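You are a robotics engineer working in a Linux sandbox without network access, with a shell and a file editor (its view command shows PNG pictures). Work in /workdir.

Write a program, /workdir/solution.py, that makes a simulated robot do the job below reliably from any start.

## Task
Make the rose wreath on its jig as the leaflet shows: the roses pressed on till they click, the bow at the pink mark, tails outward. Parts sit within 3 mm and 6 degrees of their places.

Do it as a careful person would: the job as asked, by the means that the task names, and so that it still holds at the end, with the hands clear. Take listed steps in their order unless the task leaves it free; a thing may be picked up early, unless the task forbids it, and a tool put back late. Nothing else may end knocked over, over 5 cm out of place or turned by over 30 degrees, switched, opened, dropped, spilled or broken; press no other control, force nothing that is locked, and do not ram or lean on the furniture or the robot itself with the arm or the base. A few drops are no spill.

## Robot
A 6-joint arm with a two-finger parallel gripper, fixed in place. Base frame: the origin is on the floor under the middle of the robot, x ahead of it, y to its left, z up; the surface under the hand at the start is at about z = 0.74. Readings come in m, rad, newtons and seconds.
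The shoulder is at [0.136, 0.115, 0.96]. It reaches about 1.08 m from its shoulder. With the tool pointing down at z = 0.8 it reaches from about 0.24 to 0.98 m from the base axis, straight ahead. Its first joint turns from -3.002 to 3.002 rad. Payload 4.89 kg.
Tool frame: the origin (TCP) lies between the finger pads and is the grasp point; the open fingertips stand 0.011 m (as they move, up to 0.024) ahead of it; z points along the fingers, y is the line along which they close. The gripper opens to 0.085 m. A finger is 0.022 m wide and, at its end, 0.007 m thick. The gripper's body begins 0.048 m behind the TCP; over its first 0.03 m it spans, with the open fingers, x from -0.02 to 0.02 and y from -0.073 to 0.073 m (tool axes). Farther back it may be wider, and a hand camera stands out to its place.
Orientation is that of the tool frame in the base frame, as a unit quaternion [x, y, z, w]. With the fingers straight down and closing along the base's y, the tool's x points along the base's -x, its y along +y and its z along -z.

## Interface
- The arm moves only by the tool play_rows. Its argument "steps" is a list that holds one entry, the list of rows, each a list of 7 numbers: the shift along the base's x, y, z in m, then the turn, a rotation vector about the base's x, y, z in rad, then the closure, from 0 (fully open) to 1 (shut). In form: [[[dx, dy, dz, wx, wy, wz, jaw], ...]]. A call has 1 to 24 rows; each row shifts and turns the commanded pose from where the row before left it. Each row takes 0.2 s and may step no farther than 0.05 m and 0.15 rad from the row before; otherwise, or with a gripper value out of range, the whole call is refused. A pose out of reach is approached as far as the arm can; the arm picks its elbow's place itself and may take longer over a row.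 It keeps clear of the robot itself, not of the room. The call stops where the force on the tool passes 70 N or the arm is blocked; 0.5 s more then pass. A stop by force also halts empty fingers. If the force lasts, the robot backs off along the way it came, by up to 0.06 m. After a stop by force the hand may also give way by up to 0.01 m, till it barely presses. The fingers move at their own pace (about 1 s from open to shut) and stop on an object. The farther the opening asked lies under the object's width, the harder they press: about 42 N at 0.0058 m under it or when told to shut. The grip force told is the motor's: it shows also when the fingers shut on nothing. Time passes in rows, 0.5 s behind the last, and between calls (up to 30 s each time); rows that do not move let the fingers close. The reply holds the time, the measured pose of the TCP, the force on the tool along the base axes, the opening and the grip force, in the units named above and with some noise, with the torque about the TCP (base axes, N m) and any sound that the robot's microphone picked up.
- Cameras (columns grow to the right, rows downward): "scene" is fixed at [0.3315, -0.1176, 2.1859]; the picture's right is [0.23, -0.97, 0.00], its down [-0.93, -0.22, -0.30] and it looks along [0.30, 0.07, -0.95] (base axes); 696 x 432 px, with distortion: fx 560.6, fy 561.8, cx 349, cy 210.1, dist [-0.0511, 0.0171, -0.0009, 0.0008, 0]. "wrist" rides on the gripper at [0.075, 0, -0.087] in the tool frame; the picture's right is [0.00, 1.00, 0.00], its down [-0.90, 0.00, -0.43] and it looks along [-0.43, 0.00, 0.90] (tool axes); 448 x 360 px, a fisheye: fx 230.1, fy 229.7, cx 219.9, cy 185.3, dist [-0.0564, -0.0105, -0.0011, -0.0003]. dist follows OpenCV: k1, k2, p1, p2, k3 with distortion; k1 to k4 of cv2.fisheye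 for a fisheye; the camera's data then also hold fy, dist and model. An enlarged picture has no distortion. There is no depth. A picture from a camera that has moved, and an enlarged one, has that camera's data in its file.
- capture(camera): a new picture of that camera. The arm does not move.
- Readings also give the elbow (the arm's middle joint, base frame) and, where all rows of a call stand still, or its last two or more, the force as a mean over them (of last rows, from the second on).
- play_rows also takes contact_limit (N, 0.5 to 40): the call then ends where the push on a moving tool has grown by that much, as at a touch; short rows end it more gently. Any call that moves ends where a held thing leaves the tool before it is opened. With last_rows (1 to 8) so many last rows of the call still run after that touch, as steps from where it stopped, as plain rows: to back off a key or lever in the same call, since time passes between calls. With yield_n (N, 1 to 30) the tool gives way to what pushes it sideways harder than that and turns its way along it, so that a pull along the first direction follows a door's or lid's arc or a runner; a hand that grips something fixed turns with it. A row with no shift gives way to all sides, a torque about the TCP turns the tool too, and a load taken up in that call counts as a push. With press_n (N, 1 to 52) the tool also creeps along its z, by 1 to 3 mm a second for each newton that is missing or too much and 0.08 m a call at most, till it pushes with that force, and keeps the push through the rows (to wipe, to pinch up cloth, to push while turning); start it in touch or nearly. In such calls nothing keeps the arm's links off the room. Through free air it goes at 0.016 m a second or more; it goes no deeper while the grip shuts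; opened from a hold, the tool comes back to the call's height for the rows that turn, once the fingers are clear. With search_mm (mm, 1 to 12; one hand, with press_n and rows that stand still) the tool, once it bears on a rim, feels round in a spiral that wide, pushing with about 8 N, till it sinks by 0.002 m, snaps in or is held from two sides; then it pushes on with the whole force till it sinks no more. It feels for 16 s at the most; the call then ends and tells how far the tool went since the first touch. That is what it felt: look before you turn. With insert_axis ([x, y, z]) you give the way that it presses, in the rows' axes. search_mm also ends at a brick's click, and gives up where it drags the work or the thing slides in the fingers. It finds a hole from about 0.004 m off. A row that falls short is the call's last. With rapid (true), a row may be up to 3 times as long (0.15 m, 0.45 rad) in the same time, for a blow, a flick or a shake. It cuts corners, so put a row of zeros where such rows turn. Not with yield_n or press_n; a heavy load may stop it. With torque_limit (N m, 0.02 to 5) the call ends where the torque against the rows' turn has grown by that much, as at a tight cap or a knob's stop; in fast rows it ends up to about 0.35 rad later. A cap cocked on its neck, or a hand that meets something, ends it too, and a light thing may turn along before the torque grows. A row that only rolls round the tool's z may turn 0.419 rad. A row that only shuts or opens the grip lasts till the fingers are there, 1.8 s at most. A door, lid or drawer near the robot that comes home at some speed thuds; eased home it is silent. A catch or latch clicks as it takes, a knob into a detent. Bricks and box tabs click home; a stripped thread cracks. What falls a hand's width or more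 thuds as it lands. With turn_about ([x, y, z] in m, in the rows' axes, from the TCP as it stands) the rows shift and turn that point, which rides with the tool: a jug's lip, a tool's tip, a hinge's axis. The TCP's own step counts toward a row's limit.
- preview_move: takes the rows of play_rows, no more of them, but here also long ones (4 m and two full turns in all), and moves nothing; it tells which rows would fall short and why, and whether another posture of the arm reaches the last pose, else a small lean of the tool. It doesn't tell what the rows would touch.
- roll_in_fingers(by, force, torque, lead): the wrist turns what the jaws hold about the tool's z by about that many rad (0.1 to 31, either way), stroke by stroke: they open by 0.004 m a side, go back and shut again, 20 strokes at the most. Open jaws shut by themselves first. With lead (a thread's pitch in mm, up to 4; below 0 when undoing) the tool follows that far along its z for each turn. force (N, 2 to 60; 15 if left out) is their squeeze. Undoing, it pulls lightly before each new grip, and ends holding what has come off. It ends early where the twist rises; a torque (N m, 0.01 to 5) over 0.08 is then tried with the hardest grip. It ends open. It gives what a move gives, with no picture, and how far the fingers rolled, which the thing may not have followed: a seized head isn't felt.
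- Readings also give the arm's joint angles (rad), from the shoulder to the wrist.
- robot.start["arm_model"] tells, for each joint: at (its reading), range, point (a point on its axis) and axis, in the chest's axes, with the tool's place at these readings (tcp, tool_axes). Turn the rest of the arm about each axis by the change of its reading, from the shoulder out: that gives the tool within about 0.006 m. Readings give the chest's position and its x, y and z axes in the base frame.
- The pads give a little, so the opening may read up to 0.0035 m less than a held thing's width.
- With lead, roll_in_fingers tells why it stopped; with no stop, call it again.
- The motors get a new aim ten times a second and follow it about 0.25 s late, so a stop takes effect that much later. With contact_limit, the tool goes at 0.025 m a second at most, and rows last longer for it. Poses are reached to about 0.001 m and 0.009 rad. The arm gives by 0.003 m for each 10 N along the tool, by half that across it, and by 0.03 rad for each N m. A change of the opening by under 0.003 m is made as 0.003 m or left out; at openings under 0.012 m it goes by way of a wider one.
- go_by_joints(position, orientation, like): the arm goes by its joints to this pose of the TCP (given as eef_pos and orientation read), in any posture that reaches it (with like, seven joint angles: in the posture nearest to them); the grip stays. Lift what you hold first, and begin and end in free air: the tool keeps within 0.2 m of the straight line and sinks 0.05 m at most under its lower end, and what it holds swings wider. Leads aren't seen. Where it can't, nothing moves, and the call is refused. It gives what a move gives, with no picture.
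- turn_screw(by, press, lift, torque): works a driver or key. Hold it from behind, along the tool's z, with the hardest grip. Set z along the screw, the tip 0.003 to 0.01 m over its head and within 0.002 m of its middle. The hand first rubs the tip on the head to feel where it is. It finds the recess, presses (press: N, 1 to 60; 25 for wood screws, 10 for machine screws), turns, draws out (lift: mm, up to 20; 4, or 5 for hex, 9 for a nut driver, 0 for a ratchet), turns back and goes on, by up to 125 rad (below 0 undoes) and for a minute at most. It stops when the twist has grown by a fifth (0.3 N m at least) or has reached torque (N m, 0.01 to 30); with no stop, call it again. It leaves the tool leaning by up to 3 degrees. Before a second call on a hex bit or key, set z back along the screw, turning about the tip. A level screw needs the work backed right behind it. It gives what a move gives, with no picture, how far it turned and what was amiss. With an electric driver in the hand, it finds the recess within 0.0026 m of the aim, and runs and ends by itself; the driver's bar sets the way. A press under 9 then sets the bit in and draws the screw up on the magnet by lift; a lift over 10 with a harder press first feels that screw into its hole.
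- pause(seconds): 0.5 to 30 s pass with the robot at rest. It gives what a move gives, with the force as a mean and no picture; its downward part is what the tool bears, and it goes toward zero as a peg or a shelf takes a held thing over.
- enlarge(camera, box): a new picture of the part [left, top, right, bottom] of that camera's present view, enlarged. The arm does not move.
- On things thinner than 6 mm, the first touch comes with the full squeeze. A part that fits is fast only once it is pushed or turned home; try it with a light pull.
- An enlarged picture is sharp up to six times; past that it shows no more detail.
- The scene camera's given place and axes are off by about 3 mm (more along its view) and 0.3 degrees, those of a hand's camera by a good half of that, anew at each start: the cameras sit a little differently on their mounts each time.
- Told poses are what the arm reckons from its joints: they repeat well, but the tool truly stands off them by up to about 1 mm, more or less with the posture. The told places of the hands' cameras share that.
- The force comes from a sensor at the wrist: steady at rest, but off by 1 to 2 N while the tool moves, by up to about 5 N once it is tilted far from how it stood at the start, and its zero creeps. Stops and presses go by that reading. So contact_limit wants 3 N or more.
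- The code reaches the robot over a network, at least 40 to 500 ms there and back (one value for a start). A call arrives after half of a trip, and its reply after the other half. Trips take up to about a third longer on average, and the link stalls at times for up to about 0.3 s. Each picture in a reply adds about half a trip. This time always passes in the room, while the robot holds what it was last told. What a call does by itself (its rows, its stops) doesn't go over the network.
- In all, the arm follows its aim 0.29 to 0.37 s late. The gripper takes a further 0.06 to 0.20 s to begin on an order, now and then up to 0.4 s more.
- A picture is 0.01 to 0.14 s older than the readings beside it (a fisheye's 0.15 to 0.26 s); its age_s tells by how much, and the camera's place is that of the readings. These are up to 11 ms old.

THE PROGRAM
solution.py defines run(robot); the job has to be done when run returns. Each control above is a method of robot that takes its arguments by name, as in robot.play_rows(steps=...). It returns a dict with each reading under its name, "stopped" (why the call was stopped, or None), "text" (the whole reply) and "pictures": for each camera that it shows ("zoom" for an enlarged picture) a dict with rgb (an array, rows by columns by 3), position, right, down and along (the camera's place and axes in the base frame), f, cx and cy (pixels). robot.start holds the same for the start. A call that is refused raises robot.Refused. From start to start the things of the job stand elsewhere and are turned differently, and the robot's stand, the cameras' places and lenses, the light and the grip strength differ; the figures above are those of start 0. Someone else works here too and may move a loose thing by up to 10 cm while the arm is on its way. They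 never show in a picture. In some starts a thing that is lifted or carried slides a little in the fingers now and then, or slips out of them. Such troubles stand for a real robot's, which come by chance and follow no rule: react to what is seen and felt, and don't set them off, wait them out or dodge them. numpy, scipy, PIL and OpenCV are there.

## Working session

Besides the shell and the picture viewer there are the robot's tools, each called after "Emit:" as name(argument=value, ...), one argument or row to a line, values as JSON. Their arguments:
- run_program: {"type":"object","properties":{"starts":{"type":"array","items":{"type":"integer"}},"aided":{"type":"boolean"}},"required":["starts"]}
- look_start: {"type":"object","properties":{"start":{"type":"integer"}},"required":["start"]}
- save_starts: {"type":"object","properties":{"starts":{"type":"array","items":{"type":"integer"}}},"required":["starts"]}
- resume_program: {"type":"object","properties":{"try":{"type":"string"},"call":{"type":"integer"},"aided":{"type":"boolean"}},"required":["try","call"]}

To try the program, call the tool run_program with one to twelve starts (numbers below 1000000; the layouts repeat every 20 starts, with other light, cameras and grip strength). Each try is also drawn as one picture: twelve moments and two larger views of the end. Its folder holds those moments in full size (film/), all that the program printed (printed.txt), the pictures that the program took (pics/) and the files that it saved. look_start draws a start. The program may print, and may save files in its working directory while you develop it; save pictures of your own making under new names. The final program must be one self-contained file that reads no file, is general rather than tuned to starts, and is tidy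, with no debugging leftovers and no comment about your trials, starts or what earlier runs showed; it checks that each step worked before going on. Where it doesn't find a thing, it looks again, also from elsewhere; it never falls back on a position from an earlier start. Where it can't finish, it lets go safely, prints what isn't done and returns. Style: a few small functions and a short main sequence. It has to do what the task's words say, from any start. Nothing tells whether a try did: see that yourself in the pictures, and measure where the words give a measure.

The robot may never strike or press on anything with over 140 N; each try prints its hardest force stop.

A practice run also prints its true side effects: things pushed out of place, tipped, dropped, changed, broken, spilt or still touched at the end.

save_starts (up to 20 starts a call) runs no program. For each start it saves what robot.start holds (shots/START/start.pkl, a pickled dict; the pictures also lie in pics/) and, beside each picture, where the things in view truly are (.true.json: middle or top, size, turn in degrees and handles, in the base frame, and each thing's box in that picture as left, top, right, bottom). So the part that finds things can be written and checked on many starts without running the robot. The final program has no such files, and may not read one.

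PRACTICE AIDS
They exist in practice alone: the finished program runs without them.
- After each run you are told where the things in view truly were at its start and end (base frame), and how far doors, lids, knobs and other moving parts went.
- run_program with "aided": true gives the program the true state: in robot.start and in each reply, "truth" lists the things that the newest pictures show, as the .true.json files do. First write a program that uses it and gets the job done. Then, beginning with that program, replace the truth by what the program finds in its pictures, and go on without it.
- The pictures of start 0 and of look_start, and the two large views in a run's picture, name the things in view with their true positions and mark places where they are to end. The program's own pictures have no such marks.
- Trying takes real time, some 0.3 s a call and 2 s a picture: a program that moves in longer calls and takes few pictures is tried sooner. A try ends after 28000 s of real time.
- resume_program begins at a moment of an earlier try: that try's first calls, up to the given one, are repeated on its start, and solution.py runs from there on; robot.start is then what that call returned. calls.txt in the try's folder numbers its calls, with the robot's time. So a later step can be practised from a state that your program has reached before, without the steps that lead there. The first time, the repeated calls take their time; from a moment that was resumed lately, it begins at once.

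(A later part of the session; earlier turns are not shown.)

View /tmp/a.png

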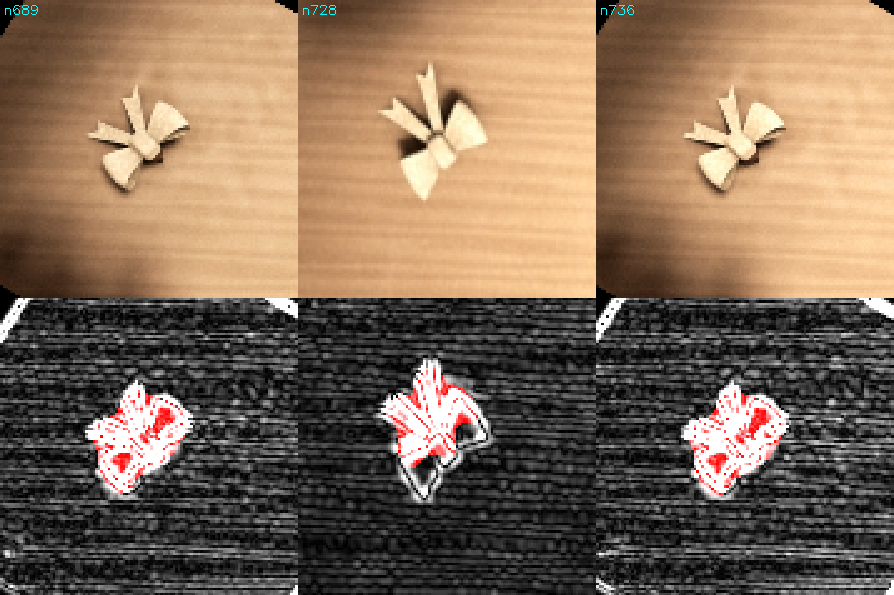

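Emit:
run_program(
  starts=[120,103,105,107,110,122],
  aided=true,
)

```text
start 120: the program ran to its end; ended at 1398 s after 739 calls; force stops 0; side effects: none; picture: runs/018_start120/film.png
truly, at the start (base frame, m): dowelled boxwood arc middle [0.647, 0.173, 0.763], turned 1.0 degrees; plain boxwood arc middle [0.766, 0.19, 0.751], turned 3.0 degrees; dowelled boxwood arc middle [0.493, -0.221, 0.763], turned 11.0 degrees; plain boxwood arc middle [0.68, -0.325, 0.751], turned 9.0 degrees; leaf collar middle [0.865, 0.146, 0.746], turned -97.0 degrees; leaf collar middle [0.998, 0.259, 0.746], turned 0.0 degrees; leaf collar middle [0.816, -0.312, 0.746], turned -3.0 degrees; leaf collar middle [0.919, -0.364, 0.746], turned -5.0 degrees; berry pick middle [0.939, 0.208, 0.752], turned -154.0 degrees; berry pick middle [0.749, 0.371, 0.756], turned -83.0 degrees; bow pick middle [0.805, -0.496, 0.773], turned -72.0 degrees; rose head middle [0.515, 0.15, 0.761], turned 41.0 degrees; rose head middle [0.556, 0.345, 0.761], turned -165.0 degrees; rose head middle [0.531, -0.378, 0.761], turned -32.0 degrees; rose head middle [0.917, -0.471, 0.761], turned 33.0 degrees
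truly, at the end (base frame, m): dowelled boxwood arc middle [0.759, 0.023, 0.775], turned 90.0 degrees; plain boxwood arc middle [0.833, -0.05, 0.763], turned 0.0 degrees; dowelled boxwood arc middle [0.759, -0.124, 0.775], turned -90.0 degrees; plain boxwood arc middle [0.686, -0.05, 0.763], turned 180.0 degrees; leaf collar middle [0.821, 0.008, 0.78], turned -91.0 degrees; leaf collar middle [0.699, 0.016, 0.78], turned 54.0 degrees; leaf collar middle [0.826, -0.113, 0.78], turned -21.0 degrees; leaf collar middle [0.697, -0.116, 0.78], turned -91.0 degrees; berry pick middle [0.759, 0.038, 0.784], turned 149.0 degrees; berry pick middle [0.759, -0.139, 0.784], turned -180.0 degrees; bow pick middle [0.651, -0.05, 0.779], turned -90.0 degrees; rose head middle [0.822, 0.012, 0.807], turned 63.0 degrees; rose head middle [0.697, 0.012, 0.807], turned -62.0 degrees; rose head middle [0.822, -0.112, 0.807], turned -4.0 degrees; rose head middle [0.697, -0.113, 0.807], turned -95.0 degrees; leaflet middle [1.03, -0.056, 0.873], turned -91.0 degrees
Trying again: the plain arc has slipped out.
Trying again: the leaf collar has slipped out.
The wreath is made.

start 103: the program ran to its end; ended at 1551 s after 707 calls; force stops 0; side effects: none; picture: runs/018_start103/film.png
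truly, at the start (base frame, m): dowelled boxwood arc middle [0.588, 0.149, 0.763], turned 128.0 degrees; plain boxwood arc middle [0.747, 0.166, 0.751], turned -4.0 degrees; dowelled boxwood arc middle [0.51, -0.096, 0.763], turned -119.0 degrees; plain boxwood arc middle [0.561, -0.282, 0.751], turned 78.0 degrees; leaf collar middle [0.86, 0.133, 0.746], turned -85.0 degrees; leaf collar middle [0.977, 0.184, 0.746], turned 157.0 degrees; leaf collar middle [0.868, -0.305, 0.746], turned -40.0 degrees; leaf collar middle [0.975, -0.503, 0.746], turned 77.0 degrees; berry pick middle [0.885, 0.41, 0.756], turned -139.0 degrees; berry pick middle [0.907, 0.257, 0.756], turned 147.0 degrees; bow pick middle [0.822, -0.505, 0.773], turned -105.0 degrees; rose head middle [0.593, 0.34, 0.761], turned 157.0 degrees; rose head middle [0.762, 0.37, 0.761], turned 110.0 degrees; rose head middle [0.75, -0.362, 0.761], turned 120.0 degrees; rose head middle [0.518, -0.537, 0.761], turned -167.0 degrees
truly, at the end (base frame, m): dowelled boxwood arc middle [0.759, -0.027, 0.775], turned 90.0 degrees; plain boxwood arc middle [0.832, -0.1, 0.763], turned 0.0 degrees; dowelled boxwood arc middle [0.759, -0.174, 0.775], turned -90.0 degrees; plain boxwood arc middle [0.686, -0.1, 0.763], turned 180.0 degrees; leaf collar middle [0.821, -0.042, 0.78], turned -89.0 degrees; leaf collar middle [0.697, -0.042, 0.78], turned -90.0 degrees; leaf collar middle [0.825, -0.163, 0.78], turned -18.0 degrees; leaf collar middle [0.701, -0.164, 0.78], turned -20.0 degrees; berry pick middle [0.759, -0.189, 0.784], turned 180.0 degrees; berry pick middle [0.759, -0.012, 0.784], turned -15.0 degrees; bow pick middle [0.651, -0.1, 0.779], turned -90.0 degrees; rose head middle [0.697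, -0.037, 0.807], turned -110.0 degrees; rose head middle [0.822, -0.038, 0.807], turned 11.0 degrees; rose head middle [0.822, -0.163, 0.807], turned 123.0 degrees; rose head middle [0.697, -0.163, 0.807], turned 136.0 degrees; leaflet middle [1.024, -0.1, 0.873], turned -90.0 degrees
The wreath is made.

start 105: the program ran to its end; ended at 1576 s after 725 calls; force stops 0; side effects: none; picture: runs/018_start105/film.png
truly, at the start (base frame, m): dowelled boxwood arc middle [0.453, 0.125, 0.763], turned 77.0 degrees; plain boxwood arc middle [0.728, 0.175, 0.751], turned -15.0 degrees; dowelled boxwood arc middle [0.539, -0.105, 0.763], turned -162.0 degrees; plain boxwood arc middle [0.725, -0.372, 0.751], turned 10.0 degrees; leaf collar middle [0.848, 0.076, 0.746], turned -79.0 degrees; leaf collar middle [0.965, 0.211, 0.746], turned 35.0 degrees; leaf collar middle [0.844, -0.269, 0.746], turned 69.0 degrees; leaf collar middle [0.998, -0.415, 0.746], turned 107.0 degrees; berry pick middle [0.954, 0.307, 0.756], turned -71.0 degrees; berry pick middle [0.723, 0.412, 0.756], turned -110.0 degrees; bow pick middle [0.916, -0.552, 0.773], turned -126.0 degrees; rose head middle [0.603, 0.22, 0.761], turned -10.0 degrees; rose head middle [0.67, 0.339, 0.761], turned -177.0 degrees; rose head middle [0.575, -0.379, 0.761], turned -77.0 degrees; rose head middle [0.772, -0.547, 0.761], turned -161.0 degrees
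truly, at the end (base frame, m): dowelled boxwood arc middle [0.759, -0.027, 0.775], turned 90.0 degrees; plain boxwood arc middle [0.686, -0.1, 0.763], turned 180.0 degrees; dowelled boxwood arc middle [0.759, -0.174, 0.775], turned -90.0 degrees; plain boxwood arc middle [0.833, -0.1, 0.763], turned 0.0 degrees; leaf collar middle [0.826, -0.039, 0.78], turned -18.0 degrees; leaf collar middle [0.694, -0.034, 0.78], turned 126.0 degrees; leaf collar middle [0.824, -0.159, 0.78], turned 53.0 degrees; leaf collar middle [0.696, -0.167, 0.78], turned -90.0 degrees; berry pick middle [0.759, -0.188, 0.784], turned 180.0 degrees; berry pick middle [0.759, -0.012, 0.784], turned 20.0 degrees; bow pick middle [0.651, -0.1, 0.779], turned -90.0 degrees; rose head middle [0.697, -0.038, 0.807], turned 105.0 degrees; rose head middle [0.822, -0.038, 0.807], turned -161.0 degrees; rose head middle [0.697, -0.163, 0.807], turned -147.0 degrees; rose head middle [0.822, -0.163, 0.807], turned -146.0 degrees; leaflet middle [1.017, -0.095, 0.873], turned -88.0 degrees
The wreath is made.

start 107: the program ran to its end; ended at 1507 s after 763 calls; force stops 0; side effects: none; picture: runs/018_start107/film.png
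truly, at the start (base frame, m): dowelled boxwood arc middle [0.491, 0.071, 0.763], turned 91.0 degrees; plain boxwood arc middle [0.727, 0.193, 0.751], turned 13.0 degrees; dowelled boxwood arc middle [0.452, -0.266, 0.763], turned 135.0 degrees; plain boxwood arc middle [0.735, -0.345, 0.751], turned 1.0 degrees; leaf collar middle [0.559, -0.102, 0.746], turned 111.0 degrees; leaf collar middle [0.852, 0.211, 0.746], turned -71.0 degrees; leaf collar middle [0.868, -0.305, 0.746], turned -40.0 degrees; leaf collar middle [0.933, -0.442, 0.746], turned 6.0 degrees; berry pick middle [0.89, 0.392, 0.756], turned -159.0 degrees; berry pick middle [0.676, 0.398, 0.756], turned -133.0 degrees; bow pick middle [0.934, -0.553, 0.773], turned -67.0 degrees; rose head middle [0.582, 0.289, 0.761], turned 92.0 degrees; rose head middle [1.034, 0.199, 0.761], turned -54.0 degrees; rose head middle [0.621, -0.492, 0.761], turned -149.0 degrees; rose head middle [0.705, -0.504, 0.761], turned -56.0 degrees
truly, at the end (base frame, m): dowelled boxwood arc middle [0.759, -0.026, 0.775], turned 90.0 degrees; plain boxwood arc middle [0.685, -0.099, 0.763], turned -180.0 degrees; dowelled boxwood arc middle [0.759, -0.174, 0.775], turned -90.0 degrees; plain boxwood arc middle [0.833, -0.1, 0.763], turned 0.0 degrees; leaf collar middle [0.697, -0.041, 0.78], turned -90.0 degrees; leaf collar middle [0.826, -0.039, 0.78], turned -19.0 degrees; leaf collar middle [0.825, -0.163, 0.78], turned -17.0 degrees; leaf collar middle [0.697, -0.166, 0.78], turned -90.0 degrees; berry pick middle [0.759, -0.189, 0.784], turned -73.0 degrees; berry pick middle [0.76, -0.011, 0.784], turned -16.0 degrees; bow pick middle [0.65, -0.099, 0.779], turned -90.0 degrees; rose head middle [0.697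, -0.037, 0.807], turned -162.0 degrees; rose head middle [0.822, -0.037, 0.807], turned -37.0 degrees; rose head middle [0.697, -0.163, 0.807], turned 136.0 degrees; rose head middle [0.822, -0.163, 0.807], turned -42.0 degrees; leaflet middle [1.024, -0.1, 0.873], turned -90.0 degrees
Trying again: the berry pick has slipped out.
The wreath is made.

start 110: the program ran to its end; ended at 1665 s after 690 calls; force stops 0; side effects: none; picture: runs/018_start110/film.png
truly, at the start (base frame, m): dowelled boxwood arc middle [0.557, 0.1, 0.763], turned -141.0 degrees; plain boxwood arc middle [0.716, 0.202, 0.751], turned -12.0 degrees; dowelled boxwood arc middle [0.505, -0.114, 0.763], turned 131.0 degrees; plain boxwood arc middle [0.73, -0.339, 0.751], turned -7.0 degrees; leaf collar middle [0.842, 0.123, 0.746], turned -178.0 degrees; leaf collar middle [0.721, 0.429, 0.746], turned 98.0 degrees; leaf collar middle [0.844, -0.237, 0.746], turned -29.0 degrees; leaf collar middle [0.874, -0.387, 0.746], turned -85.0 degrees; berry pick middle [0.748, 0.347, 0.756], turned 82.0 degrees; berry pick middle [0.743, 0.373, 0.765], turned -18.0 degrees; bow pick middle [0.623, -0.519, 0.753], turned 77.0 degrees; rose head middle [0.536, 0.287, 0.761], turned -116.0 degrees; rose head middle [0.561, 0.413, 0.761], turned 23.0 degrees; rose head middle [0.5, -0.475, 0.761], turned -37.0 degrees; rose head middle [0.616, -0.251, 0.761], turned -144.0 degrees
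truly, at the end (base frame, m): dowelled boxwood arc middle [0.759, 0.023, 0.775], turned 90.0 degrees; plain boxwood arc middle [0.685, -0.05, 0.763], turned 180.0 degrees; dowelled boxwood arc middle [0.759, -0.124, 0.775], turned -90.0 degrees; plain boxwood arc middle [0.833, -0.05, 0.763], turned 0.0 degrees; leaf collar middle [0.818, 0.011, 0.78], turned -162.0 degrees; leaf collar middle [0.694, 0.016, 0.78], turned 126.0 degrees; leaf collar middle [0.697, -0.116, 0.78], turned -91.0 degrees; leaf collar middle [0.821, -0.116, 0.78], turned -91.0 degrees; berry pick middle [0.759, 0.038, 0.784], turned -14.0 degrees; berry pick middle [0.759, -0.139, 0.784], turned 108.0 degrees; bow pick middle [0.651, -0.049, 0.779], turned -90.0 degrees; rose head middle [0.697, 0.012, 0.807], turned 113.0 degrees; rose head middle [0.822, 0.012, 0.807], turned 110.0 degrees; rose head middle [0.697, -0.113, 0.807], turned -96.0 degrees; rose head middle [0.822, -0.113, 0.807], turned -135.0 degrees; leaflet middle [1.033, -0.035, 0.873], turned -91.0 degrees
Trying again: the rose has slipped out.
Trying again: the rose has slipped out.
The wreath is made.

start 122: the program ran to its end; ended at 1447 s after 669 calls; force stops 0; side effects: none; picture: runs/018_start122/film.png
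truly, at the start (base frame, m): dowelled boxwood arc middle [0.557, 0.222, 0.763], turned -129.0 degrees; plain boxwood arc middle [0.614, 0.052, 0.751], turned -88.0 degrees; dowelled boxwood arc middle [0.592, -0.147, 0.763], turned -38.0 degrees; plain boxwood arc middle [0.78, -0.24, 0.751], turned 5.0 degrees; leaf collar middle [0.987, 0.336, 0.746], turned -29.0 degrees; leaf collar middle [0.766, 0.284, 0.746], turned 10.0 degrees; leaf collar middle [0.896, -0.226, 0.746], turned -14.0 degrees; leaf collar middle [1.085, -0.279, 0.746], turned 112.0 degrees; berry pick middle [0.78, 0.407, 0.756], turned 37.0 degrees; berry pick middle [0.824, 0.339, 0.756], turned -78.0 degrees; bow pick middle [0.93, -0.465, 0.773], turned -64.0 degrees; rose head middle [0.647, 0.476, 0.761], turned -26.0 degrees; rose head middle [0.889, 0.185, 0.761], turned 108.0 degrees; rose head middle [0.735, -0.4, 0.761], turned -74.0 degrees; rose head middle [0.625, -0.387, 0.761], turned -49.0 degrees
truly, at the end (base frame, m): dowelled boxwood arc middle [0.809, 0.073, 0.775], turned 90.0 degrees; plain boxwood arc middle [0.736, 0.0, 0.763], turned 180.0 degrees; dowelled boxwood arc middle [0.809, -0.074, 0.775], turned -90.0 degrees; plain boxwood arc middle [0.883, 0.0, 0.763], turned 0.0 degrees; leaf collar middle [0.75, 0.065, 0.78], turned 54.0 degrees; leaf collar middle [0.874, 0.065, 0.78], turned 54.0 degrees; leaf collar middle [0.875, -0.063, 0.78], turned -19.0 degrees; leaf collar middle [0.75, -0.064, 0.78], turned -19.0 degrees; berry pick middle [0.809, 0.088, 0.784], turned -16.0 degrees; berry pick middle [0.809, -0.089, 0.784], turned -179.0 degrees; bow pick middle [0.701, 0.0, 0.779], turned -90.0 degrees; rose head middle [0.747, 0.062, 0.807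], turned 43.0 degrees; rose head middle [0.872, 0.062, 0.807], turned 132.0 degrees; rose head middle [0.872, -0.063, 0.807], turned -65.0 degrees; rose head middle [0.747, -0.063, 0.807], turned -121.0 degrees; leaflet middle [1.082, 0.036, 0.873], turned -91.0 degrees
Trying again: the plain arc has slipped out.
The wreath is made.
```

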